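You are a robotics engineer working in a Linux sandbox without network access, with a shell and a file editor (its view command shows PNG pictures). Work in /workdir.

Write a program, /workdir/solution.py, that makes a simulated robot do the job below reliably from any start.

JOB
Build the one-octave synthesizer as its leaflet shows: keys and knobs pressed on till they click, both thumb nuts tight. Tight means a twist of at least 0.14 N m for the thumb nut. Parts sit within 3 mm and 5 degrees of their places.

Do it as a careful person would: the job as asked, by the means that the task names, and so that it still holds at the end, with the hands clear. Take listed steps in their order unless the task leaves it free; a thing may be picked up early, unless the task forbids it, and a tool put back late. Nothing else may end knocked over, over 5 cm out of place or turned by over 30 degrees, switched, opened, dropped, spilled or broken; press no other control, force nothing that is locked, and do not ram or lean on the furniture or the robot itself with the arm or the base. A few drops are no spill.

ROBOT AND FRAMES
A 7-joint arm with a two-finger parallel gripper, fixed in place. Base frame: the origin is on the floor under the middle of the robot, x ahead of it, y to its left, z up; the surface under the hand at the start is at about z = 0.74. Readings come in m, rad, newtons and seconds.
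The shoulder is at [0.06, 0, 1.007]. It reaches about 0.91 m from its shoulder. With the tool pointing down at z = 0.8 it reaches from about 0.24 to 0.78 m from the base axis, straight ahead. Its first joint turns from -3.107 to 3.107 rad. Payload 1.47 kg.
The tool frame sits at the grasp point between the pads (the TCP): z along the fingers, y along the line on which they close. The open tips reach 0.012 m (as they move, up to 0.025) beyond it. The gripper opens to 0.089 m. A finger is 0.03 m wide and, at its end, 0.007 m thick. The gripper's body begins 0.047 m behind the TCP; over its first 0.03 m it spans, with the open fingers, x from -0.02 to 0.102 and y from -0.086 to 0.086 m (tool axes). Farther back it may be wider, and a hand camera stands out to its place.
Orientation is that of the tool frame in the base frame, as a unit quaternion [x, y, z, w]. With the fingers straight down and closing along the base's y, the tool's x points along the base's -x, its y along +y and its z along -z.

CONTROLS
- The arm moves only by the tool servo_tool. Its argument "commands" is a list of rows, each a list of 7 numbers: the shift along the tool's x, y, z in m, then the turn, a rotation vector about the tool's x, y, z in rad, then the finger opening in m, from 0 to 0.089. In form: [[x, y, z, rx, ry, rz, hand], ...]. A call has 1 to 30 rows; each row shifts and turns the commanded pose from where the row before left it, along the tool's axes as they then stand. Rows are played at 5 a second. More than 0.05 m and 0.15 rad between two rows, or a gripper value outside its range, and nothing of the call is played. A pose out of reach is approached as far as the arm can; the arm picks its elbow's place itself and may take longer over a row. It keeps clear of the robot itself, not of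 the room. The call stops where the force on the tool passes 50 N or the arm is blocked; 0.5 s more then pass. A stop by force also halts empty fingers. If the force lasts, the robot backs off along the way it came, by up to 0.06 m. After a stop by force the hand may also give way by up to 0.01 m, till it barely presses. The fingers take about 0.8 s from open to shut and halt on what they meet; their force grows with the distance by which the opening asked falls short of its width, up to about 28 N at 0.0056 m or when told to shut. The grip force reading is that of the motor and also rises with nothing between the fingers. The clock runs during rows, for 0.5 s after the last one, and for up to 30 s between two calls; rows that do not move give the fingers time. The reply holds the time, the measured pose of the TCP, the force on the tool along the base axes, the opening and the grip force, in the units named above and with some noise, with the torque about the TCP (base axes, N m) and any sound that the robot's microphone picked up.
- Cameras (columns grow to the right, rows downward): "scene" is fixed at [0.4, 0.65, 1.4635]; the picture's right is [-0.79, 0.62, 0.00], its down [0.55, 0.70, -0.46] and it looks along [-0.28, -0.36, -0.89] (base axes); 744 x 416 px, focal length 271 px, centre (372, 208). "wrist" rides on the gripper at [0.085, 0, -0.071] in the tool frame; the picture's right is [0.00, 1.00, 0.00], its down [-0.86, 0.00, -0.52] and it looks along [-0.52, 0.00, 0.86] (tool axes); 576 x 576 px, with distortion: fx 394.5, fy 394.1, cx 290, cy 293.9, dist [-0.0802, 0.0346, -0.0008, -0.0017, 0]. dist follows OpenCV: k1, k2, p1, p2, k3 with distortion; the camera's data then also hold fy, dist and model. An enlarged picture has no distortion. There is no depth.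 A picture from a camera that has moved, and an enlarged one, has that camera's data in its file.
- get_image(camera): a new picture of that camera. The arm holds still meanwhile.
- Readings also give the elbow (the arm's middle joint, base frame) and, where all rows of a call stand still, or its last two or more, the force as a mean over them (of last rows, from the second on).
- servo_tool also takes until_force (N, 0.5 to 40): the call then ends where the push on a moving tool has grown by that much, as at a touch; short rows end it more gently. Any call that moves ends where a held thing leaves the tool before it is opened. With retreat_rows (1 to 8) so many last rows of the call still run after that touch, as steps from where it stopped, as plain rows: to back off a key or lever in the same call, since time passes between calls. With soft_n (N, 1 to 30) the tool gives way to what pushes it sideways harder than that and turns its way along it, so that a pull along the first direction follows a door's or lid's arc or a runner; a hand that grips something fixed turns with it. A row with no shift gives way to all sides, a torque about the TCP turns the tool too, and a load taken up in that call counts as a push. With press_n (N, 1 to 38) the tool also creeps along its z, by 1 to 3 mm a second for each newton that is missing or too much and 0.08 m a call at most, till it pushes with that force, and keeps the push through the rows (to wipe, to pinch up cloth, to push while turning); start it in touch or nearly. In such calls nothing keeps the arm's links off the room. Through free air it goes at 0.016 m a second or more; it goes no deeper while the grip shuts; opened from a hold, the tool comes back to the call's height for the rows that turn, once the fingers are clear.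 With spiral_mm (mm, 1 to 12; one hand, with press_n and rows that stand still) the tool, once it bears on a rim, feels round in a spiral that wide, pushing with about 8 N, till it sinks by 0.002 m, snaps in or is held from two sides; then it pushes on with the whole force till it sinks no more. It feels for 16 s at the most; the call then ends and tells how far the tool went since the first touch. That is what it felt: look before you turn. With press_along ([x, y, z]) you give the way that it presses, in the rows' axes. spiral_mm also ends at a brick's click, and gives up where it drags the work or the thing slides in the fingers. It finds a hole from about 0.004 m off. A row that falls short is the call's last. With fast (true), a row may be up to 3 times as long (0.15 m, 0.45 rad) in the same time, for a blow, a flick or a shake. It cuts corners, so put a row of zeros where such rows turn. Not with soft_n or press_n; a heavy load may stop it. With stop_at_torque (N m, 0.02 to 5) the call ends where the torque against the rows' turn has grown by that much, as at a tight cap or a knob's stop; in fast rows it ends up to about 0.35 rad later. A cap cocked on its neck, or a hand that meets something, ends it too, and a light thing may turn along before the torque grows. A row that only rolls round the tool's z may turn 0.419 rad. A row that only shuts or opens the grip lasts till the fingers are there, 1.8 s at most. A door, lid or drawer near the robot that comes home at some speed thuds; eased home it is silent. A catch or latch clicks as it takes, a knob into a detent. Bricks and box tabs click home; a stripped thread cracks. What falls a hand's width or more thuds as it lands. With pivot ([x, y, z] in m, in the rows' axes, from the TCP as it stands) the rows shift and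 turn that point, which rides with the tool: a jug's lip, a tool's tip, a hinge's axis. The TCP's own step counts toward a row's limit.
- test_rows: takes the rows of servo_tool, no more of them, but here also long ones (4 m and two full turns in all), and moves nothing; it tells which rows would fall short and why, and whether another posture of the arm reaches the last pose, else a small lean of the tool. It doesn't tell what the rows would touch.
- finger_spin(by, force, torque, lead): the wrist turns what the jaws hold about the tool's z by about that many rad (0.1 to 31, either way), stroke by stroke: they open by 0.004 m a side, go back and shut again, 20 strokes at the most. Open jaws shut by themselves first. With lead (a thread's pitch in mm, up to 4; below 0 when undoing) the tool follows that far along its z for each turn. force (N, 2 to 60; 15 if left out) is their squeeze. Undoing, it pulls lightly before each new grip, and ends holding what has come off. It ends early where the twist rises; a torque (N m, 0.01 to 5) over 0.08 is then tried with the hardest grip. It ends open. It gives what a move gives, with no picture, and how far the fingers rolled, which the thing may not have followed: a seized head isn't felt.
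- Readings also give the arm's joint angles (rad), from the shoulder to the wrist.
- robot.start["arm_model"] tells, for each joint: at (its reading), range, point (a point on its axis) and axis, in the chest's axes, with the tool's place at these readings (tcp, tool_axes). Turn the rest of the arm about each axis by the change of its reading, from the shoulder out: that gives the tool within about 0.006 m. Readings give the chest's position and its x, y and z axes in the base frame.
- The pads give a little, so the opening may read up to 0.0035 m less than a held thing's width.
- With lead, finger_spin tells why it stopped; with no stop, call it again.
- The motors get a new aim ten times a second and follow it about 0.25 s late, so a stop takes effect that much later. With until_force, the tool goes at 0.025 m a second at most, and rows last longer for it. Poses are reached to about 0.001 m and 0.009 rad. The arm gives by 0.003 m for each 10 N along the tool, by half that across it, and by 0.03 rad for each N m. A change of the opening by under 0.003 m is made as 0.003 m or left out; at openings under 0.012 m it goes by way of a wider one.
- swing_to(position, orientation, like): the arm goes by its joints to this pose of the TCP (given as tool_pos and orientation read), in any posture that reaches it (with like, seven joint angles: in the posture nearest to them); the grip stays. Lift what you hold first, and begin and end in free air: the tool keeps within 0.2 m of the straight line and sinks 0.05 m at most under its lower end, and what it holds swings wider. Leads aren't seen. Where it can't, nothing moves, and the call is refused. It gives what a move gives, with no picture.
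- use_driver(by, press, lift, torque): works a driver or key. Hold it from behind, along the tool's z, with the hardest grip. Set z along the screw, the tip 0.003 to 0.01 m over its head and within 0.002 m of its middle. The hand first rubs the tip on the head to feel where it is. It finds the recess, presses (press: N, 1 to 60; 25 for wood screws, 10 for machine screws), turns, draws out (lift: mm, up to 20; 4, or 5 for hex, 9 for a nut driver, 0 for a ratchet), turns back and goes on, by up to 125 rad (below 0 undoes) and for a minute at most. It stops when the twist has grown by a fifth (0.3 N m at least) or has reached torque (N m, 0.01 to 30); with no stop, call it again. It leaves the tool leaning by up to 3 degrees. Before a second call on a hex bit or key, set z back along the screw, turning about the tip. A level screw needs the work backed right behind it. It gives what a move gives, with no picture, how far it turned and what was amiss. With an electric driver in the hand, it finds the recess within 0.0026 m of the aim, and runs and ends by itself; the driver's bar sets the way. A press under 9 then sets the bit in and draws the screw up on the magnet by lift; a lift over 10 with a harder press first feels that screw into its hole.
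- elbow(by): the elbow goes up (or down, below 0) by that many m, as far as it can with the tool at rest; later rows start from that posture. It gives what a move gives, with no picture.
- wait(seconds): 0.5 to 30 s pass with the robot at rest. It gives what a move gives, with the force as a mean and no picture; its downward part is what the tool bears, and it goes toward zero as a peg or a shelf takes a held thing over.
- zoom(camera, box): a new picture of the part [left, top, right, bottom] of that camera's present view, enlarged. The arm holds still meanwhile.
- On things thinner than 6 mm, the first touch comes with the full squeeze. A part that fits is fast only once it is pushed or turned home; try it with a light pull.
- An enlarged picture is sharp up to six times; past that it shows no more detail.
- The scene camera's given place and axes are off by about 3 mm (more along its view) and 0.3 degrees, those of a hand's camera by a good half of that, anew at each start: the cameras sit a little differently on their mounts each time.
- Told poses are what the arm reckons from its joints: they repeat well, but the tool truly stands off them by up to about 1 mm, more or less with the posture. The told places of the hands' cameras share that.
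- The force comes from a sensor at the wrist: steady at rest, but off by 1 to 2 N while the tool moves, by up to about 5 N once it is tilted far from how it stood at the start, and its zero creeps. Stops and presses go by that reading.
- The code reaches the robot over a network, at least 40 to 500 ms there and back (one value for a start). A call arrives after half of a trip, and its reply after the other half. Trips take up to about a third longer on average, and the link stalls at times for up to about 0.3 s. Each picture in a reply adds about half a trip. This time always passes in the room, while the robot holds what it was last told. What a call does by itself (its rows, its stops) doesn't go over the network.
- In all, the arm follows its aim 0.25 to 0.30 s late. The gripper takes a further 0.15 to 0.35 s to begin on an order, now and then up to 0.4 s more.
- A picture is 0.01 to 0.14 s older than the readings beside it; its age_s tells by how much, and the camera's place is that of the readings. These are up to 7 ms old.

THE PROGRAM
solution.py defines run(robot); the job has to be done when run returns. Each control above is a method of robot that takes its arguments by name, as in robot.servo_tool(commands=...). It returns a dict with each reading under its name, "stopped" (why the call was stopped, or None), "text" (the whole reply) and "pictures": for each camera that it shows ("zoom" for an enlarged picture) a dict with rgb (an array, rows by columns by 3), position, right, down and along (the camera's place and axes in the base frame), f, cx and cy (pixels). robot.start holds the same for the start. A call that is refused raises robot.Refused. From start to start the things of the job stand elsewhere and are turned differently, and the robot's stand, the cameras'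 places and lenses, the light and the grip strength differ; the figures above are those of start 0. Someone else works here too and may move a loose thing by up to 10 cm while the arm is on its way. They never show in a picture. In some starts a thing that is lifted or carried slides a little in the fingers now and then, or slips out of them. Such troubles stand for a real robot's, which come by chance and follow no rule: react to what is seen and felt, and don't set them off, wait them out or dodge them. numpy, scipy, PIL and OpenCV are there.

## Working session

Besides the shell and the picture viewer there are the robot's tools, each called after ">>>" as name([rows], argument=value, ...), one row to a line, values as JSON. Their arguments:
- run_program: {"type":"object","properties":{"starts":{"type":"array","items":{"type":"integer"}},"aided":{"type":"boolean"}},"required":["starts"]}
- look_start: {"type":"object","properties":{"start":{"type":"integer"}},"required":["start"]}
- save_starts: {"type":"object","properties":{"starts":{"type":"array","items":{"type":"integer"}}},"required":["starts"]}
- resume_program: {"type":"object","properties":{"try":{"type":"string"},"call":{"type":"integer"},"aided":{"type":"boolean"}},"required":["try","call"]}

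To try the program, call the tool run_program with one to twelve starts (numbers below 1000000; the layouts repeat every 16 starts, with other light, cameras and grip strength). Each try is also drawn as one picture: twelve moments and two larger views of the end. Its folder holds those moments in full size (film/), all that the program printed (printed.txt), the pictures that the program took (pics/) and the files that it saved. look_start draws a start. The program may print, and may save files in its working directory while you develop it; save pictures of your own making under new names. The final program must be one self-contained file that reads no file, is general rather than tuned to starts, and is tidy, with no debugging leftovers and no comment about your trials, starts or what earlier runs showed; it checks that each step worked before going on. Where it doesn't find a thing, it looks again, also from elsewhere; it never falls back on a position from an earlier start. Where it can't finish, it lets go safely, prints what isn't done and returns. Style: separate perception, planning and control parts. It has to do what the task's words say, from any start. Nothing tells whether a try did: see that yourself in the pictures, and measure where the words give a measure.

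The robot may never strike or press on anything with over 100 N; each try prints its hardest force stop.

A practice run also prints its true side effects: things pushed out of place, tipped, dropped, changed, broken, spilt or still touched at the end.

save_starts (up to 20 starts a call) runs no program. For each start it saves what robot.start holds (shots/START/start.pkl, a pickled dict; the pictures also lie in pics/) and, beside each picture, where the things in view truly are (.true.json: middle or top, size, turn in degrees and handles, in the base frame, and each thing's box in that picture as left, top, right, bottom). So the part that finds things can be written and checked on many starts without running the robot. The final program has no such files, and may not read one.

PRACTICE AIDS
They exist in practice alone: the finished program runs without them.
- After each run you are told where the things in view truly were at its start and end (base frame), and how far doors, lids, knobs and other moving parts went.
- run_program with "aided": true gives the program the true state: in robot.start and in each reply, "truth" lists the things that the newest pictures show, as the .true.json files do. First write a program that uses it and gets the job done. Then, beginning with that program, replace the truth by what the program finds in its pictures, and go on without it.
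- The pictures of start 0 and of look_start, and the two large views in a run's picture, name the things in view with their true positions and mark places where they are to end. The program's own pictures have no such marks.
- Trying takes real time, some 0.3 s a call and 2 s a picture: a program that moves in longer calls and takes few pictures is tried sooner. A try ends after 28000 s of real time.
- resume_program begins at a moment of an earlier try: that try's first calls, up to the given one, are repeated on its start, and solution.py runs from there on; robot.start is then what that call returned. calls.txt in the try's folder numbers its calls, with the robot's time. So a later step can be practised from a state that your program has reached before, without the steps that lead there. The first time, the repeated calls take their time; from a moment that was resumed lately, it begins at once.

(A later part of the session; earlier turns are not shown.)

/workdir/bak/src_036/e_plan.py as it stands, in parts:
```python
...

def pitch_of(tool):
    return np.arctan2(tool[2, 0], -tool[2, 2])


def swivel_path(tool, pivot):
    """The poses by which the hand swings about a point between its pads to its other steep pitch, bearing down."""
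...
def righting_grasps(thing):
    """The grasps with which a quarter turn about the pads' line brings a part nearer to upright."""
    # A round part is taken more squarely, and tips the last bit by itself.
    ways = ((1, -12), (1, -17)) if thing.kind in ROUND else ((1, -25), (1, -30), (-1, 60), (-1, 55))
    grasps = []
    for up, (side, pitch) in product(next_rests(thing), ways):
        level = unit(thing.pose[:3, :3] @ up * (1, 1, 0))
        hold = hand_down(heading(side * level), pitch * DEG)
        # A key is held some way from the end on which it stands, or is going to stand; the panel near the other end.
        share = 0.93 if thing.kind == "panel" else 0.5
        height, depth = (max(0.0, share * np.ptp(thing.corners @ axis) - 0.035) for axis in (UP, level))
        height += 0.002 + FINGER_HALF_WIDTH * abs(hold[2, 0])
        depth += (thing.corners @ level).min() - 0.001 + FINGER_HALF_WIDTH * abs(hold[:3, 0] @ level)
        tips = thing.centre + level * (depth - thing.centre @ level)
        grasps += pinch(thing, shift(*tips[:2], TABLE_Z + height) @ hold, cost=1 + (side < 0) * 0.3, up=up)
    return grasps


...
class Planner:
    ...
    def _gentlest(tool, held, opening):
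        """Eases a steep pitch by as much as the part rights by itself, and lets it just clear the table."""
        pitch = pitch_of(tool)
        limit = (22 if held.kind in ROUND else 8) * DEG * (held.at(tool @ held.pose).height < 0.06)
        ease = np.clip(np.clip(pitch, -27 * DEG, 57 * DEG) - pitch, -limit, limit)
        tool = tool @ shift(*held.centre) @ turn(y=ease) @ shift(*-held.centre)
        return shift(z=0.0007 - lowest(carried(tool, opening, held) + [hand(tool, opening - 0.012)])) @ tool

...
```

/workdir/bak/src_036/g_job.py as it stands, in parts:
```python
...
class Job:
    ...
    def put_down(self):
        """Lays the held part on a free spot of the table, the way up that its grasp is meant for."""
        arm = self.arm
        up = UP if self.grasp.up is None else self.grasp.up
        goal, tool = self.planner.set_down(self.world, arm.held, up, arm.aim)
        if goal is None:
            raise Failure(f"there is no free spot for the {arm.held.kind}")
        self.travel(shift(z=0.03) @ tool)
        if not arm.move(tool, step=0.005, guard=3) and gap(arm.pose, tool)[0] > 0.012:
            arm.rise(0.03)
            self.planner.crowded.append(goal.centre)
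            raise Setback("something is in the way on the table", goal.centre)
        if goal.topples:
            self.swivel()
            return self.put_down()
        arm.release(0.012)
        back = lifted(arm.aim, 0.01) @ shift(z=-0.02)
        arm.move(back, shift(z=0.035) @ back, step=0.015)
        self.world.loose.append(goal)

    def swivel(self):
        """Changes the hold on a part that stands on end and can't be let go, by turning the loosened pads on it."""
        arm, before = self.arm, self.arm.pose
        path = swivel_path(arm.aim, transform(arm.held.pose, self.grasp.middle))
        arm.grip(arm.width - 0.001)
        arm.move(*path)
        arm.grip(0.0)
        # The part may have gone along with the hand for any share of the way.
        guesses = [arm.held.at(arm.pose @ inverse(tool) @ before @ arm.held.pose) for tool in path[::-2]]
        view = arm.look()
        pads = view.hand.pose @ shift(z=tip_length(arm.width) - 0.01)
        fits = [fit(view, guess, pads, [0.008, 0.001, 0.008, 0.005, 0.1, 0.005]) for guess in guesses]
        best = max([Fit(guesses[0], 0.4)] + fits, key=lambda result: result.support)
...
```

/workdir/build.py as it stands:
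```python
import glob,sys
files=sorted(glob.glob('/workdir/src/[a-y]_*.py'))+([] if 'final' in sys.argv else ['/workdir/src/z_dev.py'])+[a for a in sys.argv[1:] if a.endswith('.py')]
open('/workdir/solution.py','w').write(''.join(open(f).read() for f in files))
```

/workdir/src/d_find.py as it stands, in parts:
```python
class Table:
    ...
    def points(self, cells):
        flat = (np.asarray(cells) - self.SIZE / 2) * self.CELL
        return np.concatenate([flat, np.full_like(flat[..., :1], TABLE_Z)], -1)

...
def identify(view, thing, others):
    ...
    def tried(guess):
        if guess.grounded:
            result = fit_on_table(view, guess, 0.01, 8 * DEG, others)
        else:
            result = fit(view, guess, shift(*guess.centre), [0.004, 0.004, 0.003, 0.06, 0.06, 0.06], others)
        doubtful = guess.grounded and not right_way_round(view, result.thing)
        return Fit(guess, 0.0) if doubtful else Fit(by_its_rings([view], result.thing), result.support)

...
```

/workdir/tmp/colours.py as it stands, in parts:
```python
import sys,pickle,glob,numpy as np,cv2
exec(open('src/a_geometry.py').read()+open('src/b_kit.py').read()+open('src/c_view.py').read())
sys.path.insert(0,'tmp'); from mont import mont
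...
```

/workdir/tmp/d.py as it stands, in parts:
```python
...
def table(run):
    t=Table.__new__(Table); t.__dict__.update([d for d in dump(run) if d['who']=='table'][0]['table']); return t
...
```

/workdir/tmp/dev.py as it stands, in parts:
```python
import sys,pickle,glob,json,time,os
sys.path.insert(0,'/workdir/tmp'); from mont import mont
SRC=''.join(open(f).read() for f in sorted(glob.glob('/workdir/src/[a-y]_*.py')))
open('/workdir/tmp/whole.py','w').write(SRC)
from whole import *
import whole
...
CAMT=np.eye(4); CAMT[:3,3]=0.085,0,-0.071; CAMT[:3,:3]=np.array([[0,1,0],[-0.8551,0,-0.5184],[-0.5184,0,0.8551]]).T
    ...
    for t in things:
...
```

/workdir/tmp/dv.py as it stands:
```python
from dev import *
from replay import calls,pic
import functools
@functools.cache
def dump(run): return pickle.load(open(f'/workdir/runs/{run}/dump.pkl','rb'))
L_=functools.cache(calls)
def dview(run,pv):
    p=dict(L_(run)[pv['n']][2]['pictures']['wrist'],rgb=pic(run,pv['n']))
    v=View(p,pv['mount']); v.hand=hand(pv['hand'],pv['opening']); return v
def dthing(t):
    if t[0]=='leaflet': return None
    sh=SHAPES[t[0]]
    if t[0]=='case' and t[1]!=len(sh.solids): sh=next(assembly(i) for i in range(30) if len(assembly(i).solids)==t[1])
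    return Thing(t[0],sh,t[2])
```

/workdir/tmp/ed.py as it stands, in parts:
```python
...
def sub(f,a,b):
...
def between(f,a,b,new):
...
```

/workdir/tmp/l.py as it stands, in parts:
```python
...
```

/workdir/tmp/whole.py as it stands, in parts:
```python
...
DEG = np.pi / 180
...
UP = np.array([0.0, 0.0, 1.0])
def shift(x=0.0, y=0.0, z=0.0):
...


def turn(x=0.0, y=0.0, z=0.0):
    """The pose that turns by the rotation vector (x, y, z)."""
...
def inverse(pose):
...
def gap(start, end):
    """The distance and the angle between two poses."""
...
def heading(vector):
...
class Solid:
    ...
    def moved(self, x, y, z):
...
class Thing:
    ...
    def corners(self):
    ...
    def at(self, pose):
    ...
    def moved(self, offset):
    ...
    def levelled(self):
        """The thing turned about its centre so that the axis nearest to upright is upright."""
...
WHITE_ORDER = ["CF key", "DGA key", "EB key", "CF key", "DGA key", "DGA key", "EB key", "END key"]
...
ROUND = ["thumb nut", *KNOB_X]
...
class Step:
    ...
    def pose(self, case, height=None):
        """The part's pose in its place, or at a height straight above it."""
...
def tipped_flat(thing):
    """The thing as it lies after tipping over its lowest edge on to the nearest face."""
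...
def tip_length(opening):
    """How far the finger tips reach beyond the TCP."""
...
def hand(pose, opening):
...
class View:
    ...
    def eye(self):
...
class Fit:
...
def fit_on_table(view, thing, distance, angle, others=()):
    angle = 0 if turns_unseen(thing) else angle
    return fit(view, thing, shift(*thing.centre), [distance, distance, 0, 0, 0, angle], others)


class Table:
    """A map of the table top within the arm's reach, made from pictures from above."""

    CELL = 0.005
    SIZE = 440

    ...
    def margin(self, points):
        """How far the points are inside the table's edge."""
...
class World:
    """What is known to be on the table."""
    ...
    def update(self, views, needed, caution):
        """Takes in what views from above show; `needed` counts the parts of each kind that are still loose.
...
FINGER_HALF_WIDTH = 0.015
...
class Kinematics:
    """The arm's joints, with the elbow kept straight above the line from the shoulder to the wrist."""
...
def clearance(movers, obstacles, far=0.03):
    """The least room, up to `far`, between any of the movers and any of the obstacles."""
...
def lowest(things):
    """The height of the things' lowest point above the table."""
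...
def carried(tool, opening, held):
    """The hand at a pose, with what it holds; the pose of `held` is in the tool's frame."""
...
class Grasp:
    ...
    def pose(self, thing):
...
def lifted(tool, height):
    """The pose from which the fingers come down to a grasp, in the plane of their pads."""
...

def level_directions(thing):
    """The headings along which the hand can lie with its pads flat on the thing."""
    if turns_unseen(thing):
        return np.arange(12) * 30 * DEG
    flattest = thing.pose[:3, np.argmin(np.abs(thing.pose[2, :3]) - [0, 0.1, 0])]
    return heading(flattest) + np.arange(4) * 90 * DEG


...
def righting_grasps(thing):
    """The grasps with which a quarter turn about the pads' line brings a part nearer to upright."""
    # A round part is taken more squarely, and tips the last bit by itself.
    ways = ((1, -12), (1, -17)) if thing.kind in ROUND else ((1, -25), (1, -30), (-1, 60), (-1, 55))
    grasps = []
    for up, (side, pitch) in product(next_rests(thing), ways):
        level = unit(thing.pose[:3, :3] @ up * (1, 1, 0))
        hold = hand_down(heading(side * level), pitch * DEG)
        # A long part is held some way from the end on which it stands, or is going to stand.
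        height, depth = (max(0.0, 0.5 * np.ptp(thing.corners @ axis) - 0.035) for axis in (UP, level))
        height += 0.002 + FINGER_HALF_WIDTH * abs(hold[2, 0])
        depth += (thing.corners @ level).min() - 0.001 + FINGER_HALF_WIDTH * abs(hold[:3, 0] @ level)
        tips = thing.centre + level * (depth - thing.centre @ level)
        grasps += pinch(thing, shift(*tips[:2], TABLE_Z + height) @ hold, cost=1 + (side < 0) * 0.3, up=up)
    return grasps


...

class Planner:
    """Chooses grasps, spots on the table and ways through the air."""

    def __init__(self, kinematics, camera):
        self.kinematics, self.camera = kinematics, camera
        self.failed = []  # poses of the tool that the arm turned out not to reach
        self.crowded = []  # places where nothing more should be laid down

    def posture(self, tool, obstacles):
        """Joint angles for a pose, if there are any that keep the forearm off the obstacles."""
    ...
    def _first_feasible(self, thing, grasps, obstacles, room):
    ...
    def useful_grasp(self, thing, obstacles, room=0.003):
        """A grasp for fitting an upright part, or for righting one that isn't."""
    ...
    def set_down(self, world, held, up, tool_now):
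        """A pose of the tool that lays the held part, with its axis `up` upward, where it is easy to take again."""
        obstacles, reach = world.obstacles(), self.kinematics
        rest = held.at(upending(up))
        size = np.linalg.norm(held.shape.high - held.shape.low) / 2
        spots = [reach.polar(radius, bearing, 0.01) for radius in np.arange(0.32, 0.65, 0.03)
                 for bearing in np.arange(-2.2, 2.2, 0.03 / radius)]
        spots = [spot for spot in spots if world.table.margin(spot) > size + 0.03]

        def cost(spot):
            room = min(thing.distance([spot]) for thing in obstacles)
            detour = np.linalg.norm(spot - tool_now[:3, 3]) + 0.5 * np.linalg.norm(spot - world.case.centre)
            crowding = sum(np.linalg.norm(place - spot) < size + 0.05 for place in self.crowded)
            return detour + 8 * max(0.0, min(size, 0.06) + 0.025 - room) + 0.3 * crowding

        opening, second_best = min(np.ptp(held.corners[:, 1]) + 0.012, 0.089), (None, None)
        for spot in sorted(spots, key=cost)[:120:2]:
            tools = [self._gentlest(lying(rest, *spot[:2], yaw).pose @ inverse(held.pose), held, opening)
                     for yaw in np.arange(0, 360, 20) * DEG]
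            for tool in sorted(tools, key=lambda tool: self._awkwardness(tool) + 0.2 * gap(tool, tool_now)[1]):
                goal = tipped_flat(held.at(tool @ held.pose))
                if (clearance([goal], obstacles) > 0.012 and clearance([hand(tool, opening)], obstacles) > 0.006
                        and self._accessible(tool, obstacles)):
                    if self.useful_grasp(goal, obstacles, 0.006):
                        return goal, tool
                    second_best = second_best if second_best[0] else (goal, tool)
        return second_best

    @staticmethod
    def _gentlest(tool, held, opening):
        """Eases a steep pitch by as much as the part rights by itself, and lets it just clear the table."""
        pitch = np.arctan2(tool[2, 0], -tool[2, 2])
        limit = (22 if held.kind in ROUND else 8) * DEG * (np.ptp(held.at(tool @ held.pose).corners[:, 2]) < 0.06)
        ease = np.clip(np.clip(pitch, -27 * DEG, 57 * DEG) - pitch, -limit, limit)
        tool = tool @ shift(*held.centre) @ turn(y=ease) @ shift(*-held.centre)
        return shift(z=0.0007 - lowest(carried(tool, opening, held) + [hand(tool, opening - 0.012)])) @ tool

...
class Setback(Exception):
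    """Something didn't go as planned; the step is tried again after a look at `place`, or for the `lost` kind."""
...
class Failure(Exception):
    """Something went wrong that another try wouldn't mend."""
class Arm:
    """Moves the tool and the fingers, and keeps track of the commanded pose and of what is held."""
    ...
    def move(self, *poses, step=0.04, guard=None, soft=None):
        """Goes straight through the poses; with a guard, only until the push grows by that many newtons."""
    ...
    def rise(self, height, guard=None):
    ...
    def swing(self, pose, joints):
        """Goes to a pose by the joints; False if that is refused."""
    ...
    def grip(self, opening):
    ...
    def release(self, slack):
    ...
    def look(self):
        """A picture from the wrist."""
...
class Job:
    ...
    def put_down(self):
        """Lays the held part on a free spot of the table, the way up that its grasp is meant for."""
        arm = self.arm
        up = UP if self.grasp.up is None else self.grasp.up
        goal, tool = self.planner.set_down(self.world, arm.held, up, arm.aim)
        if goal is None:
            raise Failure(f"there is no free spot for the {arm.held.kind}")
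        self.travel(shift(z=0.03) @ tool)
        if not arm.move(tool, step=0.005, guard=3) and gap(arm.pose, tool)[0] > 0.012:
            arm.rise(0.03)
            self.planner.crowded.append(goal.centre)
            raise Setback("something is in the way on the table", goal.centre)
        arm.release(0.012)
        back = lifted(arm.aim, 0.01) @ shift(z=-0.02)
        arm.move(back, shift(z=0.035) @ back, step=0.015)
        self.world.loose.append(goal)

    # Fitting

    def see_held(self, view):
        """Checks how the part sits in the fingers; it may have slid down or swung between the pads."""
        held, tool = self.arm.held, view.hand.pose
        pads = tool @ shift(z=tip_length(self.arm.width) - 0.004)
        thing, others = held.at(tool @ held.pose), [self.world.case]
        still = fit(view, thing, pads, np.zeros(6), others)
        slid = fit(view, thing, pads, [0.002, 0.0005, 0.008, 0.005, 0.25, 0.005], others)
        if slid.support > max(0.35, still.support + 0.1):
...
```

```bash
cd /workdir && sed -n 1,146p src/f_control.py; cat tmp/x_flip.py tmp/fl.sh tmp/ed.py
```

```text
# ======================================================================================================
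# Control
# ======================================================================================================

class Setback(Exception):
    """Something didn't go as planned; the step is tried again after a look at `place`, or for the `lost` kind."""

    def __init__(self, reason, place=None, lost=None):
        super().__init__(reason)
        self.place, self.lost = place, lost


class Failure(Exception):
    """Something went wrong that another try wouldn't mend."""


class Arm:
    """Moves the tool and the fingers, and keeps track of the commanded pose and of what is held."""

    def __init__(self, robot):
        self.robot, self.reading = robot, robot.start
        self.aim, self.opening = self.pose, min(robot.start["width"], 0.089)
        self.camera = inverse(self.pose) @ View(robot.start["pictures"]["wrist"], np.eye(4)).told
        self.looks = 0
        self.mount = np.eye(4)
        self.held = None  # a Thing, with its pose in the tool's frame
        self.clicked = False  # since the last part was taken

    @property
    def pose(self):
        pose = shift(*self.reading["tool_pos"])
        pose[:3, :3] = Rotation.from_quat(self.reading["orientation"]).as_matrix()
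        return pose

    @property
    def joints(self):
        return np.array(self.reading["joint angles"])

    @property
    def width(self):
        return self.reading["width"]

    def _note(self, reading):
        """Takes in a reply; tells whether the call ran to its end."""
        self.reading = reading
        self.clicked |= any(sound in str(reading.get("heard")) for sound in ("snap", "click"))
        distance, angle = gap(self.aim, self.pose)
        if reading["stopped"] or distance > 0.002:
            self.aim = shift(*self.pose[:3, 3] - self.aim[:3, 3]) @ self.aim
        if angle > 0.02:
            self.aim = self.pose
        return not reading["stopped"]

    def _check_hold(self):
        if self.held and self.reading["stopped"]:
            self._note(self.robot.wait(seconds=1.0))
        if self.held and self.width < 0.005:
            kind, self.held = self.held.kind, None
            raise Setback(f"the {kind} slipped out of the fingers", self.pose[:3, 3], kind)

    def _rows(self, start, end, step):
        twist = difference(start, end)
        count = int(max(1, np.ceil(np.linalg.norm(twist[:3]) / step), np.ceil(np.linalg.norm(twist[3:]) / 0.14)))
        twist /= count
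        return [[*twist[:3] @ turn(*twist[3:] * i)[:3, :3], *twist[3:], self.opening] for i in range(count)]

    def move(self, *poses, step=0.04, guard=None, soft=None):
        """Goes straight through the poses; with a guard, only until the push grows by that many newtons."""
        rows = [row for start, end in zip((self.aim, *poses), poses) for row in self._rows(start, end, step)]
        rows.append([0] * 6 + [self.opening])
        options = {name: value for name, value in (("until_force", guard), ("soft_n", soft)) if value}
        arrived = True
        while rows and arrived:
            batch, rows = np.array(rows[:30]), rows[30:]
            for row in batch:
                self.aim = self.aim @ nudge(row[:6])
            arrived = self._note(self.robot.servo_tool(commands=batch.tolist(), **options))
        self._check_hold()
        return arrived

    def rise(self, height, guard=None):
        return self.move(shift(z=height) @ self.aim, guard=guard)

    def settle(self, pose, guard=None):
        """Goes to a pose exactly. The arm ignores very small steps, so the last one is made large enough."""
        for _ in range(3):
            if not self.move(shift(z=0.004) @ pose @ turn(z=0.025), pose, guard=guard):
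                return False
            if gap(pose, self.pose)[0] < 0.0009:
                break
            self.aim = shift(*self.pose[:3, 3] - self.aim[:3, 3]) @ self.aim
        return True

    def swing(self, pose, joints):
        """Goes to a pose by the joints; False if that is refused."""
        quaternion = Rotation.from_matrix(pose[:3, :3]).as_quat()
        try:
            reading = self.robot.swing_to(position=pose[:3, 3].tolist(), orientation=quaternion.tolist(),
                                          like=joints.tolist())
        except self.robot.Refused:
            return False
        self.aim = pose
        arrived = self._note(reading)
        self._check_hold()
        if not arrived and gap(pose, self.pose)[0] > 0.005:
            self.rise(0.03, guard=10)
            raise Setback("the arm was stopped on its way", self.pose[:3, 3])
        return True

    def feel_for_hole(self):
        """Feels round in a small spiral, pushing lightly, till the held part sinks."""
        self._note(self.robot.servo_tool(commands=[[0, 0, 0, 0, 0, 0, self.opening]] * 2, press_n=8, spiral_mm=2.5))
        self.aim = self.pose
        self._check_hold()

    def grip(self, opening):
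        if opening != self.opening:
            self.opening = opening
            self._note(self.robot.servo_tool(commands=[[0, 0, 0, 0, 0, 0, float(opening)]]))

    def squeeze(self, least):
        """Shuts the fingers on a part at least this wide. They grow longer as they shut, so they stop if it's gone."""
        if least > 0.04:
            self.grip(least - 0.005)
        if least <= 0.04 or self.width > least:
            self.grip(0.0)

    def drag(self, way):
        """Slides along with a light push on whatever is under the finger tips."""
        rows = self._rows(self.aim, shift(*way) @ self.aim, 0.004)
        self._note(self.robot.servo_tool(commands=np.array(rows).tolist(), press_n=4, until_force=11))
        self.aim = self.pose

    def release(self, slack):
        self.held = None
        self.grip(min(self.width + slack, 0.089))

    def spin(self, torque, pitch):
        """Screws down what is between the fingers, by some turns; gives the twist at which it stuck, if it did."""
        reading = self.robot.finger_spin(by=31, force=15, torque=torque, lead=pitch)
        self._note(reading)
        self.aim, self.opening = self.pose, self.width
        ending = reading["stopped"] or ""
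        slipped = re.search(r"(\d+\.\d+) N m", ending)
        return torque if "torque asked for" in ending else float(slipped[1]) if slipped else 0.0


_nr = next_rests
_want = {'sign': 1}
def next_rests(thing):
    if thing.kind != 'panel': return _nr(thing)
    x, y, z = np.eye(3)
    return [x, -x] if abs(thing.pose[2, 2]) > 0.9 else [z * _want['sign']]
_ug = Planner.useful_grasp
def _ug2(self, thing, obstacles, room=0.003):
    if thing.kind == 'panel' and _want['sign'] < 0:
        if thing.pose[2, 2] < -0.97: return True
        return self._first_feasible(thing, righting_grasps(thing), obstacles, room)
    return _ug(self, thing, obstacles, room)
Planner.useful_grasp = _ug2
class _Done(Exception): pass
_np = Planner.next_pick
def _np2(self, world, kind):
    for t in world.loose:
        if t.kind == 'panel' and t.grounded and t.pose[2, 2] * _want['sign'] > 0.97: raise _Done()
    return _np(self, world, kind)
Planner.next_pick = _np2
_mv = Arm.move
def _mv2(self, *poses, **k):
    if _sys._getframe(1).f_code.co_name == 'put_down' and k.get('step') == 0.005 and self.held.kind == 'panel':
        v = self.look(); tool = v.hand.pose; pads = tool @ shift(z=tip_length(self.width) - 0.004)
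        th = self.held.at(tool @ self.held.pose); r = fit(v, th, pads, [0.002, 0.0005, 0.008, 0.005, 0.25, 0.005], [])
        end = poses[-1] @ inverse(tool) @ r.thing.pose
        print('    plumb', np.round(end[2, :3], 3), 'now', np.round(r.thing.pose[2, :3], 3))
    return _mv(self, *poses, **k)
Arm.move = _mv2
def _build(self):
    self.arm.rise(0.1); self.find_case(); self.calibrate_camera(); self.take_portraits(); self.survey(0.42, 0.0)
    for cycle in range(8):
        _want['sign'] = -1 if cycle % 2 == 0 else 1
        try: self.carry_out(STEPS[13])
        except _Done: print('TURNED', cycle, _REC.n)
Job.build = _build

_rc = Job.recover
def _rc2(self, setback, attempt):
    if attempt > 7: raise Failure('harness limit')
    return _rc(self, setback, attempt)
Job.recover = _rc2

_sw = Job.swivel
def _sw2(self):
    p0 = pitch_of(self.arm.aim); _sw(self); self.grasp.up = UP * _want['sign']
    r = self.arm.robot.get_image(camera='wrist'); t = self.arm.held.at(self.arm.pose @ self.arm.held.pose)
    for x in r.get('truth', []):
        if 'panel' in str(x):
            print('    plumb SW', round(p0 / DEG), 'tilt', x['tilt'], round(np.arccos(t.pose[2, 2]) / DEG), 'err', np.int32(np.round((t.centre - x['centre']) * 1000)))
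Job.swivel = _sw2
_fit3 = fit
def fit(*a, **k):
    return (_fit if _sys._getframe(1).f_code.co_name in ('swivel', '<listcomp>') else _fit3)(*a, **k)
for d in runs/$1_*; do echo "== $d"; grep -E 'plumb|^panel|TURNED|inspect|thud|Gave|Error' $d/out.txt | sed -e 's/mm\[.*//' -e 's/now.*//' -e 's/^ *//' -e 's/inspect panel //' -e 's/fit //' -e 's/panel: //' -e 's/plumb //' -e 's/  */ /g' | cut -c1-60 | uniq -c | sed -e 's/^ *//' -e 's/^1 //' | tr '\n' '|' | cut -c1-${2:-1500}; echo; done
def _p(f): return '/workdir/src/'+f+('' if f.endswith('.py') else '.py')
def sub(f,a,b):
    f=_p(f); s=open(f).read(); assert s.count(a)==1,(f,a,s.count(a)); open(f,'w').write(s.replace(a,b))
def between(f,a,b,new):
    f=_p(f); s=open(f).read(); assert s.count(a)==1,(f,a,s.count(a)); i=s.index(a); j=s.index(b,i+1) if b else len(s); open(f,'w').write(s[:i]+new+s[j:])
```

```bash
cd /workdir/tmp && grep -n "^def tipped_flat" -A14 ../src/*.py | cut -d- -f3- && grep -n "def margin" -A6 ../src/d_find.py && cat > e1.py <<'E'
from ed import *
sub('a_geometry','''    @property
    def grounded(self):''','''    @property
    def height(self):
        return np.ptp(self.corners[:, 2])

    @property
    def topples(self):
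        """Tells whether it stands so tall that the least push would have it over."""
        return self.height > 0.15

    @property
    def grounded(self):''')
sub('d_find','''            result = fit_on_table(view, guess, 0.01, 8 * DEG, others)
''','''            result = fit_on_table(view, guess, 0.01, 8 * DEG, others)
            if guess.kind in WHITE_ORDER:
                result = fit_lengthwise(view, result.thing, others)
''')
sub('c_view','''    return fit(view, thing, shift(*thing.centre), [distance, distance, 0, 0, 0, angle], others)
''','''    return fit(view, thing, shift(*thing.centre), [distance, distance, 0, 0, 0, angle], others)


def fit_lengthwise(view, thing, others):
    """Searches along a long part's own axes; in a search askew to them, its sides outweigh its ends."""
    along = heading(thing.pose[:3, np.abs(thing.pose[2, :3]).argmin()])
    return fit(view, thing, shift(*thing.centre) @ turn(z=along), [0.008, 0.008, 0, 0, 0, DEG], others)
''')
sub('e_plan','''def level_directions(thing):''','''def pitch_of(tool):
    return np.arctan2(tool[2, 0], -tool[2, 2])


def level_directions(thing):''')
sub('e_plan','''        # A long part is held some way from the end on which it stands, or is going to stand.
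        height, depth = (max(0.0, 0.5 * np.ptp(thing.corners @ axis) - 0.035) for axis in (UP, level))
''','''        # A key is held some way from the end on which it stands, or is going to stand; the panel near the other end.
        share = 0.93 if thing.kind == "panel" else 0.5
        height, depth = (max(0.0, share * np.ptp(thing.corners @ axis) - 0.035) for axis in (UP, level))
''')
sub('e_plan','''class Planner:
''','''class Overturn:
    """How the panel gets from standing on end, where it can't be let go, to lying face up.

    The hand swivels on it with loosened pads, bearing down a little, then lifts it, swings back and lowers it.
    """

    def __init__(self, tool, held):
        x, y, z = held.points.T
        pivot = held.points[(np.abs(x) < FINGER_HALF_WIDTH) & (z < tip_length(np.ptp(y)))].mean(0)
        side = np.sign(np.cross((tool @ held.pose)[:3, 2], UP) @ tool[:3, 1])
        angle = (-29 if side > 0 else 59) * DEG - pitch_of(tool)

        def turned(by, height):
            return shift(z=height) @ tool @ shift(*pivot) @ turn(y=by) @ shift(*-pivot)

        self.swivel = [turned(share * angle, -0.001 - 0.003 * share) for share in np.linspace(0, 1, 29)]
        self.swing = [turned(angle + share * side * 88 * DEG, 0.03) for share in np.linspace(0, 1, 15)]
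        self.held = held.at(inverse(turned(angle, 0.0)) @ tool @ held.pose)
        self.tool = shift(z=0.001 - lowest(carried(self.swing[-1], np.ptp(y), self.held))) @ self.swing[-1]
        self.goal = self.held.at(self.tool @ self.held.pose).levelled()
        self.goal = self.goal.moved(-lowest([self.goal]) * UP)


class Planner:
''')
sub('e_plan','''                    if self.useful_grasp(goal, obstacles, 0.006):
                        return goal, tool
                    second_best = second_best if second_best[0] else (goal, tool)
        return second_best
''','''                    if goal.topples:
                        if self._has_room_for(Overturn(tool, held), world):
                            return goal, tool
                    elif self.useful_grasp(goal, obstacles, 0.006):
                        return goal, tool
                    elif second_best[0] is None:
                        second_best = goal, tool
        return second_best

    def _has_room_for(self, way, world):
        """Tells whether the arm gets through an overturn in one posture, with hand and panel clear of everything."""
        obstacles = world.obstacles()
        if min(map(world.table.margin, way.goal.corners)) < 0.03 or clearance([way.goal], obstacles) < 0.012:
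            return False
        path = way.swing[::2] + [shift(z=height) @ way.tool for height in (0.15, 0.1, 0.05, 0.0)]
        if clearance([thing for tool in path for thing in carried(tool, 0.07, way.held)], obstacles) < 0.01:
            return False
        postures = [self.posture(tool, obstacles) for tool in way.swivel[::4] + path]
        return all(joints is not None for joints in postures) and np.abs(np.diff(postures, axis=0)).max() < 0.5
''')
sub('e_plan','''        pitch = np.arctan2(tool[2, 0], -tool[2, 2])
        limit = (22 if held.kind in ROUND else 8) * DEG * (np.ptp(held.at(tool @ held.pose).corners[:, 2]) < 0.06)
''','''        pitch = pitch_of(tool)
        limit = (22 if held.kind in ROUND else 8) * DEG * (held.at(tool @ held.pose).height < 0.06)
''')
between('g_job','''        if not arm.move(tool, step=0.005, guard=3) and gap(arm.pose, tool)[0] > 0.012:''','''    # Fitting
''','''        self.lower_on_table(goal, tool, 3)
        if goal.topples:
            goal = self.overturn()
        arm.release(0.012)
        back = lifted(arm.aim, 0.01) @ shift(z=-0.02)
        arm.move(back, shift(z=0.035) @ back, step=0.015)
        self.world.loose.append(goal)

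    def lower_on_table(self, goal, tool, guard):
        arm = self.arm
        if not arm.move(tool, step=0.005, guard=guard) and gap(arm.pose, tool)[0] > 0.012:
            arm.rise(0.03)
            self.planner.crowded.append(goal.centre)
            raise Setback("something is in the way on the table", goal.centre)

    def overturn(self):
        """Lays the panel, which is held standing on end, face up; gives its new place."""
        arm = self.arm
        way = Overturn(arm.aim, arm.held)
        arm.grip(arm.width - 0.001)
        arm.move(*way.swivel)
        arm.grip(0.0)
        # It may have gone along with the hand for any share of the way. The table takes out a small lag.
        view = arm.look()
        pads = view.hand.pose @ shift(z=tip_length(arm.width) - 0.01)
        guesses = [arm.held.at(arm.pose @ inverse(tool) @ way.swivel[0] @ arm.held.pose) for tool in way.swivel[::-2]]
        fits = [fit(view, guess, pads, [0.008, 0.001, 0.008, 0.005, 0.1, 0.005]) for guess in guesses]
        panel = max([Fit(guesses[0], 0.4)] + fits, key=lambda result: result.support).thing
        arm.held = panel.at(inverse(view.hand.pose) @ panel.pose)
        arm.move(way.swing[0])
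        if abs(panel.pose[2, 0]) < np.cos(35 * DEG):
            raise Setback("the panel didn't turn in the fingers")
        arm.held, self.grasp = way.held, replace(self.grasp, up=UP)
        arm.move(*way.swing)
        self.lower_on_table(way.goal, way.tool, 8)
        return way.goal

''')
E
python3 e1.py && cat > x_flip.py <<'E'
_nr = next_rests
_want = {'sign': 1}
def next_rests(thing):
    if thing.kind != 'panel': return _nr(thing)
    x, y, z = np.eye(3)
    return [x, -x] if abs(thing.pose[2, 2]) > 0.9 else [z * _want['sign']]
_ug = Planner.useful_grasp
def _ug2(self, thing, obstacles, room=0.003):
    if thing.kind == 'panel' and _want['sign'] < 0:
        if thing.pose[2, 2] < -0.97: return True
        return self._first_feasible(thing, righting_grasps(thing), obstacles, room)
    return _ug(self, thing, obstacles, room)
Planner.useful_grasp = _ug2
class _Done(Exception): pass
_np = Planner.next_pick
def _np2(self, world, kind):
    for t in world.loose:
        if _want.get('on') and t.kind == 'panel' and t.grounded and t.pose[2, 2] * _want['sign'] > 0.97: raise _Done()
    return _np(self, world, kind)
Planner.next_pick = _np2
_oi = Overturn.__init__
def _oi2(self, tool, held):
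    F = shift(0, 0, 0.006) @ turn(x=np.pi) @ shift(0, 0, -0.006) if _want['sign'] < 0 else np.eye(4)
    _oi(self, tool, held.at(held.pose @ F))
    self.held, self.goal = self.held.at(self.held.pose @ F), self.goal.at(self.goal.pose @ F)
Overturn.__init__ = _oi2
_co = Job.carry_out
def _co2(self, step):
    if step.kind == 'panel':
        _want['on'] = True
        for cycle in range(8):
            _want['sign'] = -1 if cycle % 2 == 0 else 1
            try: _co(self, step)
            except _Done: print('TURNED', cycle, _REC.n)
        _want['on'] = False
    return _co(self, step)
Job.carry_out = _co2
_rc = Job.recover
def _rc2(self, setback, attempt):
    if attempt > 7 and _want.get('on'): raise Failure('harness limit')
    return _rc(self, setback, attempt)
Job.recover = _rc2
def _say(self, tag, t):
    for x in self.arm.robot.get_image(camera='wrist').get('truth', []):
        if 'panel' in x['name']:
            print('    plumb', tag, round(pitch_of(self.arm.aim) / DEG), 't', x['tilt'], round(np.arccos(t.pose[2, 2]) / DEG), 'e', np.int32(np.round((t.centre - x['centre']) * 1000)))
_sw = Job.overturn
def _sw2(self):
    g = _sw(self); _say(self, 'end', g); return g
Job.overturn = _sw2
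_mv = Arm.move
def _mv2(self, *poses, **k):
    f = _sys._getframe(1)
    if f.f_code.co_name == 'overturn' and len(poses) == 1: _say(f.f_locals['self'], 'sw', f.f_locals['panel'])
    return _mv(self, *poses, **k)
Arm.move = _mv2
_fit3 = fit
def fit(*a, **k):
    return (_fit if _sys._getframe(1).f_code.co_name in ('overturn', '<listcomp>', 'fit_lengthwise') else _fit3)(*a, **k)
E
cd .. && python3 build.py tmp/x_flip.py && python3 -c "import solution" && awk 'length>120' src/[a-y]_*.py
```

```text
../src/b_kit.py:110:def tipped_flat(thing):
    """The thing as it lies after tipping over its lowest edge on to the nearest face."""
    flat = lying(thing.levelled(), *thing.centre[:2])
    low = thing.corners[:, 2] < thing.corners[:, 2].min() + MM
    return flat.moved((thing.corners - flat.corners)[low].mean(0) * (1, 1, 0))


def settled(thing):
    """The thing tilted and lowered till it rests on the table."""
    thing = thing.levelled()
    middle = transform(thing.pose, thing.shape.bulk.mean(0))
    corners = thing.corners - middle
    slopes = np.array(list(product(np.arange(-20, 21) / 200, repeat=2)))
    heights = (-corners[:, 2] - slopes @ corners[:, :2].T).max(1)
    best = np.argmin(heights + 0.5 * MM * np.linalg.norm(slopes, axis=1))
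41:    def margin(self, points):
42-        """How far the points are inside the table's edge."""
43-        return self.room[tuple(self.cells(points).T[::-1])]
44-
45-    def mask(self, view):
46-        """The pixels of a view that look at the table."""
47-        corners = self.points(self.outline)
```

```bash
cd /workdir/tmp && cat > e1.py <<'E'
from ed import *
sub('e_plan','''        self.goal = self.held.at(self.tool @ self.held.pose).levelled()
        self.goal = self.goal.moved(-lowest([self.goal]) * UP)
''','''        self.goal = tipped_flat(self.held.at(self.tool @ self.held.pose))
''')
sub('e_plan','min(map(world.table.margin, way.goal.corners)) < 0.03','world.table.margin(way.goal.corners).min() < 0.03')
E
python3 e1.py && cat > t66.py <<'E'
from dv import *
run='038_start2019'; D=dump(run)
K=Kinematics(L_(run)[0][2]); P=Planner(K,CAMT)
tb=Table.__new__(Table); tb.__dict__.update([d for d in D if d['who']=='table'][0]['table'])
st=[d for d in D if d['who']=='stock'][0]
W=World(tb,dthing(st['case']))
W.loose=[t for t in map(dthing,st['loose']) if t.kind in ROUND]
pn=[t for t in map(dthing,st['loose']) if t.kind=='panel'][0]
pn=pn.at(pn.pose@shift(0,0,0.006)@turn(x=np.pi)@shift(0,0,-0.006))
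for g in righting_grasps(pn):
    t0=time.time()
    tool=g.pose(pn); held=pn.at(inverse(tool)@pn.pose)
    goal,tl=P.set_down(W,held,g.up,tool)
    if goal is None: print('none',time.time()-t0); continue
    w=Overturn(tl,held)
    print(round(pitch_of(tool)/DEG),round(pitch_of(tl)/DEG),round(pitch_of(w.swivel[-1])/DEG),round(pitch_of(w.tool)/DEG),w.goal.pose[2,:3],w.goal.centre,'drop',round(lowest([w.held.at(w.tool@w.held.pose)])*1000,1),'%.1fs'%(time.time()-t0))
E
python3 t66.py; cd .. && python3 build.py tmp/x_flip.py
```

```text
-25 65 -29 59 [-0.  0.  1.] [0.678 0.178 0.746] drop 11.4 1.2s
-30 60 -29 59 [ 0. -0.  1.] [0.679 0.179 0.746] drop 13.2 1.0s
60 -30 59 -29 [-0.  0.  1.] [0.653 0.033 0.746] drop 14.4 0.2s
55 -35 59 -29 [-0.  0.  1.] [0.653 0.033 0.746] drop 13.1 0.3s
-25 65 -29 59 [-0.  0.  1.] [0.646 0.183 0.746] drop 11.4 3.8s
-30 60 -29 59 [-0. -0.  1.] [0.647 0.185 0.746] drop 13.2 3.6s
60 -30 59 -29 [ 0. -0.  1.] [0.639 0.091 0.746] drop 14.4 3.3s
55 -35 59 -29 [-0. -0.  1.] [0.639 0.091 0.746] drop 13.1 3.1s
```

>>> run_program(starts=[6,10,7], aided=true)

```text
start 6: the program ran to its end; ended at 2326 s after 1283 calls; force stops 0; side effects: none; picture: runs/039_start6/film.png
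truly, at the start (base frame, m): knob panel middle [0.432, -0.351, 0.746], turned -99.0 degrees; black piano key middle [0.311, -0.136, 0.746], turned -43.0 degrees; black piano key middle [0.31, -0.317, 0.746], turned 58.0 degrees; black piano key middle [0.436, -0.573, 0.746], turned -50.0 degrees; black piano key middle [0.321, -0.423, 0.746], turned 30.0 degrees; black piano key middle [0.561, -0.412, 0.746], turned 152.0 degrees; white cf piano key middle [0.546, 0.129, 0.749], turned 95.0 degrees; white dga piano key middle [0.466, 0.281, 0.749], turned -98.0 degrees; white eb piano key middle [0.408, 0.145, 0.749], turned -161.0 degrees; white cf piano key middle [0.323, 0.242, 0.749], turned 178.0 degrees; white dga piano key middle [0.697, 0.269, 0.749], turned -166.0 degrees; white dga piano key middle [0.582, -0.016, 0.749], turned 0.0 degrees; white eb piano key middle [0.532, 0.185, 0.749], turned -86.0 degrees; white end piano key middle [0.3, 0.052, 0.749], turned -171.0 degrees; thumb nut middle [0.332, 0.152, 0.747], turned -27.0 degrees; thumb nut middle [0.61, -0.243, 0.747], turned -48.0 degrees
truly, at the end (base frame, m): knob panel middle [0.509, -0.09, 0.781], turned -90.0 degrees; black piano key middle [0.465, -0.02, 0.77], turned -90.0 degrees; black piano key middle [0.465, -0.043, 0.77], turned -90.0 degrees; black piano key middle [0.464, -0.137, 0.77], turned -91.0 degrees; black piano key middle [0.464, -0.114, 0.77], turned -90.0 degrees; black piano key middle [0.465, -0.09, 0.77], turned -90.0 degrees; white cf piano key middle [0.443, -0.078, 0.765], turned -90.0 degrees; white dga piano key middle [0.443, -0.102, 0.765], turned -90.0 degrees; white eb piano key middle [0.443, -0.055, 0.765], turned -90.0 degrees; white cf piano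 key middle [0.443, -0.008, 0.765], turned -90.0 degrees; white dga piano key middle [0.443, -0.125, 0.765], turned -90.0 degrees; white dga piano key middle [0.443, -0.031, 0.765], turned -90.0 degrees; white eb piano key middle [0.442, -0.149, 0.765], turned -90.0 degrees; white end piano key middle [0.442, -0.172, 0.765], turned -91.0 degrees; thumb nut middle [0.515, -0.197, 0.794], turned -87.0 degrees; thumb nut middle [0.516, 0.016, 0.794], turned -22.0 degrees
TURNED 4 873 | TURNED 5 902 | TURNED 6 930 | TURNED 7 959 | The synthesizer is built. | cpu 107.37403998100001

start 10: the program ran to its end; ended at 2199 s after 1241 calls; force stops 0; side effects: none; picture: runs/039_start10/film.png
truly, at the start (base frame, m): knob panel middle [0.659, 0.104, 0.746], turned 68.0 degrees; black piano key middle [0.471, 0.432, 0.746], turned 83.0 degrees; black piano key middle [0.691, -0.032, 0.746], turned 138.0 degrees; black piano key middle [0.791, -0.017, 0.746], turned 158.0 degrees; black piano key middle [0.736, -0.113, 0.746], turned 134.0 degrees; black piano key middle [0.555, -0.09, 0.746], turned 63.0 degrees; white cf piano key middle [0.357, 0.419, 0.749], turned -42.0 degrees; white dga piano key middle [0.253, 0.415, 0.749], turned -36.0 degrees; white eb piano key middle [0.242, 0.273, 0.749], turned 63.0 degrees; white cf piano key middle [0.287, 0.661, 0.749], turned -45.0 degrees; white dga piano key middle [0.406, 0.649, 0.749], turned -27.0 degrees; white dga piano key middle [0.227, 0.545, 0.749], turned 3.0 degrees; white eb piano key middle [0.142, 0.458, 0.749], turned -10.0 degrees; white end piano key middle [0.404, 0.524, 0.749], turned -135.0 degrees; thumb nut middle [0.337, 0.19, 0.747], turned -58.0 degrees; thumb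 nut middle [0.5, 0.006, 0.747], turned -88.0 degrees
truly, at the end (base frame, m): knob panel middle [0.497, 0.297, 0.781], turned -45.0 degrees; black piano key middle [0.497, 0.232, 0.77], turned -46.0 degrees; black piano key middle [0.431, 0.299, 0.77], turned -46.0 degrees; black piano key middle [0.464, 0.266, 0.77], turned -45.0 degrees; black piano key middle [0.481, 0.249, 0.77], turned -45.0 degrees; black piano key middle [0.415, 0.316, 0.77], turned -45.0 degrees; white cf piano key middle [0.391, 0.309, 0.765], turned -45.0 degrees; white dga piano key middle [0.407, 0.292, 0.765], turned -45.0 degrees; white eb piano key middle [0.424, 0.275, 0.765], turned -45.0 degrees; white cf piano key middle [0.441, 0.259, 0.765], turned -45.0 degrees; white dga piano key middle [0.474, 0.225, 0.765], turned -45.0 degrees; white dga piano key middle [0.457, 0.242, 0.765], turned -45.0 degrees; white eb piano key middle [0.49, 0.209, 0.765], turned -45.0 degrees; white end piano key middle [0.507, 0.192, 0.765], turned -45.0 degrees; thumb nut middle [0.425, 0.377, 0.794], turned -102.0 degrees; thumb nut middle [0.575, 0.226, 0.794], turned -77.0 degrees
TURNED 5 859 | TURNED 6 891 | TURNED 7 924 | left thumb nut: the thumb nut isn't where it was seen | The synthesizer is built. | cpu 126.060593462

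start 7: the program ran to its end; ended at 1227 s after 819 calls; force stops 0; side effects: none; picture: runs/039_start7/film.png
truly, at the start (base frame, m): knob panel middle [0.708, 0.168, 0.746], turned -52.0 degrees; black piano key middle [0.663, 0.057, 0.746], turned -144.0 degrees; black piano key middle [0.755, -0.036, 0.746], turned 139.0 degrees; black piano key middle [0.585, 0.173, 0.746], turned 58.0 degrees; black piano key middle [0.612, -0.011, 0.746], turned -117.0 degrees; black piano key middle [0.884, 0.124, 0.746], turned 71.0 degrees; white cf piano key middle [0.125, 0.565, 0.749], turned 125.0 degrees; white dga piano key middle [0.145, 0.447, 0.749], turned -144.0 degrees; white eb piano key middle [0.235, 0.692, 0.749], turned 117.0 degrees; white cf piano key middle [0.208, 0.539, 0.749], turned -48.0 degrees; white dga piano key middle [0.374, 0.727, 0.749], turned -32.0 degrees; white dga piano key middle [0.503, 0.556, 0.749], turned -143.0 degrees; white eb piano key middle [0.346, 0.562, 0.749], turned -86.0 degrees; white end piano key middle [0.248, 0.483, 0.749], turned -24.0 degrees; thumb nut middle [0.377, 0.302, 0.747], turned 177.0 degrees; thumb nut middle [0.606, 0.463, 0.747], turned -178.0 degrees
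truly, at the end (base frame, m): knob panel middle [0.717, 0.026, 0.746], turned -80.0 degrees; black piano key middle [0.466, 0.405, 0.77], turned -45.0 degrees; black piano key middle [0.516, 0.355, 0.77], turned -45.0 degrees; black piano key middle [0.45, 0.422, 0.77], turned -45.0 degrees; black piano key middle [0.499, 0.372, 0.77], turned -45.0 degrees; black piano key middle [0.533, 0.339, 0.77], turned -45.0 degrees; white cf piano key middle [0.476, 0.365, 0.765], turned -45.0 degrees; white dga piano key middle [0.443, 0.398, 0.765], turned -45.0 degrees; white eb piano key middle [0.526, 0.315, 0.765], turned -45.0 degrees; white cf piano key middle [0.426, 0.415, 0.765], turned -45.0 degrees; white dga piano key middle [0.509, 0.332, 0.765], turned -45.0 degrees; white dga piano key middle [0.492, 0.348, 0.765], turned -45.0 degrees; white eb piano key middle [0.459, 0.382, 0.765], turned -45.0 degrees; white end piano key middle [0.542, 0.298, 0.765], turned -45.0 degrees; thumb nut middle [0.377, 0.302, 0.747], turned 177.0 degrees; thumb nut middle [0.606, 0.463, 0.747], turned -178.0 degrees
solution.py:2472: RuntimeWarning: invalid value encountered in arccos
  print('    plumb', tag, round(pitch_of(self.arm.aim) / DEG), 't', x['tilt'], round(np.arccos(t.pose[2, 2]) / DEG), 'e', np.int32(np.round((t.centre - x['centre']) * 1000)))
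white key 6 (A): the fingers didn't get the DGA key | panel: there is no free way | Gave up: cannot convert float NaN to integer | Not done: panel, left thumb nut, right thumb nut, red knob, yellow knob, green knob, blue knob | cpu 106.849387484
```

```bash
cd /workdir && bash tmp/fl.sh 039 20000 | sed 's/|#[0-9]* inspect [A-Za-z]* key s[0-9.]* *//g; s/#[0-9]* [A-Za-z]* key s[0-9.]* *|//g; s/|#[0-9]* inspect [a-z]* \(nut\|knob\) s[0-9.]* *//g' | cut -c1-2200
```

```text
== runs/039_start10
#82 inspect black key s0.93 |#722 s0.96 |TURNED 0 722|#726 s0.97 |TURNED 1 726|#730 s0.97 |sw -29 t 91 90 e [ 0 -1 0]|end 59 t 178 180 e [ 2 1 -16]|TURNED 2 758|#763 s0.91 |sw 59 t 103 96 e [ 6 11 0]|end -29 t 3 0 e [ 2 4 -7]|TURNED 3 791|#797 s0.97 |sw 59 t 77 76 e [-1 -3 2]|end -29 t 176 180 e [ 3 2 -8]|TURNED 4 825|#831 s0.94 |sw 59 t 98 90 e [ 4 20 -2]|end -29 t 3 0 e [ 1 5 -7]|TURNED 5 859|#863 s0.98 |sw -29 t 90 90 e [ 0 -1 1]|end 59 t 178 180 e [ 3 1 -16]|TURNED 6 891|#896 s0.97 |sw 59 t 100 98 e [1 3 0]|end -29 t 3 0 e [ 2 2 -7]|TURNED 7 924|#928 s0.90 |

== runs/039_start6
#82 inspect black key s0.97 |#730 s0.81 |sw -29 t 90 90 e [1 0 1]|end 59 t 178 180 e [ 2 -3 -14]|TURNED 0 754|#759 s0.91 |sw 59 t 90 96 e [0 1 1]|end -29 t 2 0 e [ -2 -5 -11]|TURNED 1 787|#791 s0.77 |sw -29 t 90 90 e [0 0 0]|end 59 t 178 180 e [ -3 0 -13]|TURNED 2 816|#821 s0.89 |sw 59 t 114 94 e [-19 -34 -15]|end -29 t 3 0 e [-2 -4 -7]|TURNED 3 845|#849 s0.82 |sw -29 t 90 90 e [-1 0 0]|end 59 t 178 180 e [ 2 3 -16]|TURNED 4 873|#878 s0.90 |sw 59 t 104 105 e [-1 1 12]|end -29 t 4 0 e [-2 -3 -7]|TURNED 5 902|#906 s0.82 |sw -29 t 90 90 e [0 1 0]|end 59 t 178 180 e [ 1 -2 -15]|TURNED 6 930|#935 s0.88 |sw 59 t 104 101 e [-2 -5 0]|end -29 t 3 0 e [-2 -4 -7]|TURNED 7 959|#963 s0.86 |

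== runs/039_start7
#64 inspect black key s0.92 |#788 s0.86 |there is no free way|sw -11 t 90 90 e [0 1 0]|Gave up: cannot convert float NaN to integer|
```

```bash
cd /workdir && tail -22 runs/039_start7/out.txt | cut -c1-200; cd tmp; python3 l.py 039_start7 796 815 150 j | cut -c1-330
```

```text
    fit #768 fit END key s0.99 mm[0. 0. 0.] deg[ 0. -0. -0.]
    fit #768 fit END key s1.00 mm[ 1.4 -0.1 -1. ] deg[-0.  -0.3 -0. ]
    at #768 off[0.1 0.4] z22.8..22.9
  press_home #770 white key 8 (C)
      #773 servo_tool t1140.8 z59.4 F[-1.7, 1.3, 0.7] w0.0 stopped in row 11: the force on the tool chan 
      #775 servo_tool t1144.5 z58.2 F[-2.6, 0.9, 0.9] w0.0 stopped in row 10: the force on the tool chan snap
  pick #784 <panel [707.8 167.7 746.2] up[0. 0. 1.] y37.9> <w56.0 o72 c1.00 k0>
    fit #788 fit panel s0.86 mm[ 0.6 -0.6  0. ] deg[ 0.   0.  -0.1]
    fit #788 inspect panel s0.86 mm[ 0.6 -0.6  0. ] deg[ 0.   0.  -0.1]
    fit #794 fit panel s0.79 mm[-1.   0.7  0. ] deg[0.  0.  0.1]
  put_down #795
panel: there is no free way
  recover #795  
  put_down #795
      #801 servo_tool t1193.9 z214.9 F[-1.5, 0.8, 1.8] w0.056 stopped in row 24: the held thing left the to 
    plumb sw -11 t 90 90 e [0 1 0]
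Gave up: cannot convert float NaN to integer
  put_down #811
  put_down #811
  put_down #811
Not done: panel, left thumb nut, right thumb nut, red knob, yellow knob, green knob, blue knob
cpu 106.849387484
796 servo_ 2  1177.0 [654.4 236.7  98.5] yaw127.6 pit-24.9 rol0.1 [-1.7, 1.1, -2.7] 0.056   [0.487, 0.668, 0.023, 1.524, -0.553, 0.955, -1.396]
797 swing_ 0  1182.5 [699.2 121.3 273.6] yaw-79.5 pit65.3 rol-0.4 [-0.6, 1.1, -1.7] 0.056   [0.565, 0.934, -0.058, 0.857, -1.019, 1.773, 1.925]
798 servo_ 2 {'until_force': 12} 1185.0 [698.1 121.3 234. ] yaw-79.6 pit65.3 rol-0.4 [-1.3, 1.5, -1.8] 0.056   [0.562, 0.944, -0.054, 0.937, -1.007, 1.724, 2.002]
799 servo_ 8 {'until_force': 3} 1187.2 [698.4 121.  204.2] yaw-79.5 pit65.3 rol-0.4 [-1.2, 1.1, -1.0] 0.056   [0.559, 0.972, -0.054, 0.965, -1.0, 1.693, 2.049]
800 servo_ 1  1188.6 [698.3 121.2 204.2] yaw-79.9 pit65.2 rol-0.3 [-1.3, 1.0, 0.1] 0.056   [0.559, 0.977, -0.056, 0.956, -0.998, 1.698, 2.047]
801 servo_ 30  1193.9 [701.3 105.5 214.9] yaw-79.9 pit-11.4 rol-0.4 [-1.5, 0.8, 1.8] 0.056 stopped in row 24: the held thing left the tool; the commanded pose is now the measured one  [-0.164, 0.71, 0.426, 1.134, -0.077, 1.34, 1.578]
802 wait 0  1195.5 [701.  105.3 214.9] yaw-79.8 pit-11.4 rol-0.4 [-1.5, 1.2, -0.6] 0.056   [-0.164, 0.709, 0.428, 1.136, -0.075, 1.339, 1.576]
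803 servo_ 1  1196.8 [701.  105.3 215. ] yaw-79.8 pit-11.5 rol-0.3 [-1.7, 1.1, -0.5] 0.056   [-0.164, 0.709, 0.426, 1.136, -0.075, 1.34, 1.576]
804 wait 0  1197.9 [701.  105.3 215. ] yaw-79.8 pit-11.5 rol-0.3 [-1.9, 1.1, -0.3] 0.056   [-0.164, 0.709, 0.426, 1.136, -0.075, 1.34, 1.576]
805 get_image
806 get_image
807 servo_ 4  1201.0 [702.5 101.3 247.2] yaw-79.7 pit-29.2 rol-0.2 [-1.8, 0.9, -2.0] 0.056   [-0.295, 0.791, 0.52, 0.995, 0.148, 1.468, 1.468]
808 servo_ 16  1204.8 [699.3 121.1 235.4] yaw-79.8 pit59.0 rol-0.3 [-1.5, 0.8, -1.7] 0.056   [0.527, 0.908, -0.031, 0.937, -0.935, 1.691, 1.977]
809 servo_ 30 {'until_force': 8} 1211.5 [700.1 121.1  89.3] yaw-79.7 pit58.9 rol-0.4 [-1.1, 1.1, -1.9] 0.056   [0.494, 1.086, 0.009, 1.005, -0.958, 1.548, 2.18]
810 servo_ 14 {'until_force': 8} 1214.9 [699.1 121.6  25.7] yaw-79.8 pit59.4 rol-0.2 [-1.3, 1.5, -0.4] 0.056   [0.501, 1.225, -0.009, 0.934, -0.951, 1.508, 2.229]
811 get_image
812 servo_ 2 {'until_force': 3} 1218.2 [699.1 121.5  24.8] yaw-79.7 pit59.5 rol-0.2 [-1.1, 1.9, -0.3] 0.056   [0.503, 1.227, -0.01, 0.934, -0.953, 1.508, 2.231]
813 servo_ 1  1219.5 [699.9 122.   24.8] yaw-79.7 pit59.0 rol-0.4 [-1.3, 1.2, -0.4] 0.0675   [0.499, 1.222, -0.009, 0.937, -0.951, 1.501, 2.234]
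814 servo_ 3  1220.7 [700.3 121.6 105.5] yaw-79.8 pit59.0 rol-0.5 [-1.2, 1.1, -0.6] 0.0675   [0.51, 1.059, -0.019, 1.012, -0.937, 1.552, 2.161]
815 servo_ 1  1222.2 [700.2 121.6 105. ] yaw-79.7 pit59.0 rol-0.4 [-1.5, 1.2, -0.7] 0.0885   [0.51, 1.061, -0.019, 1.012, -0.937, 1.552, 2.161]
```

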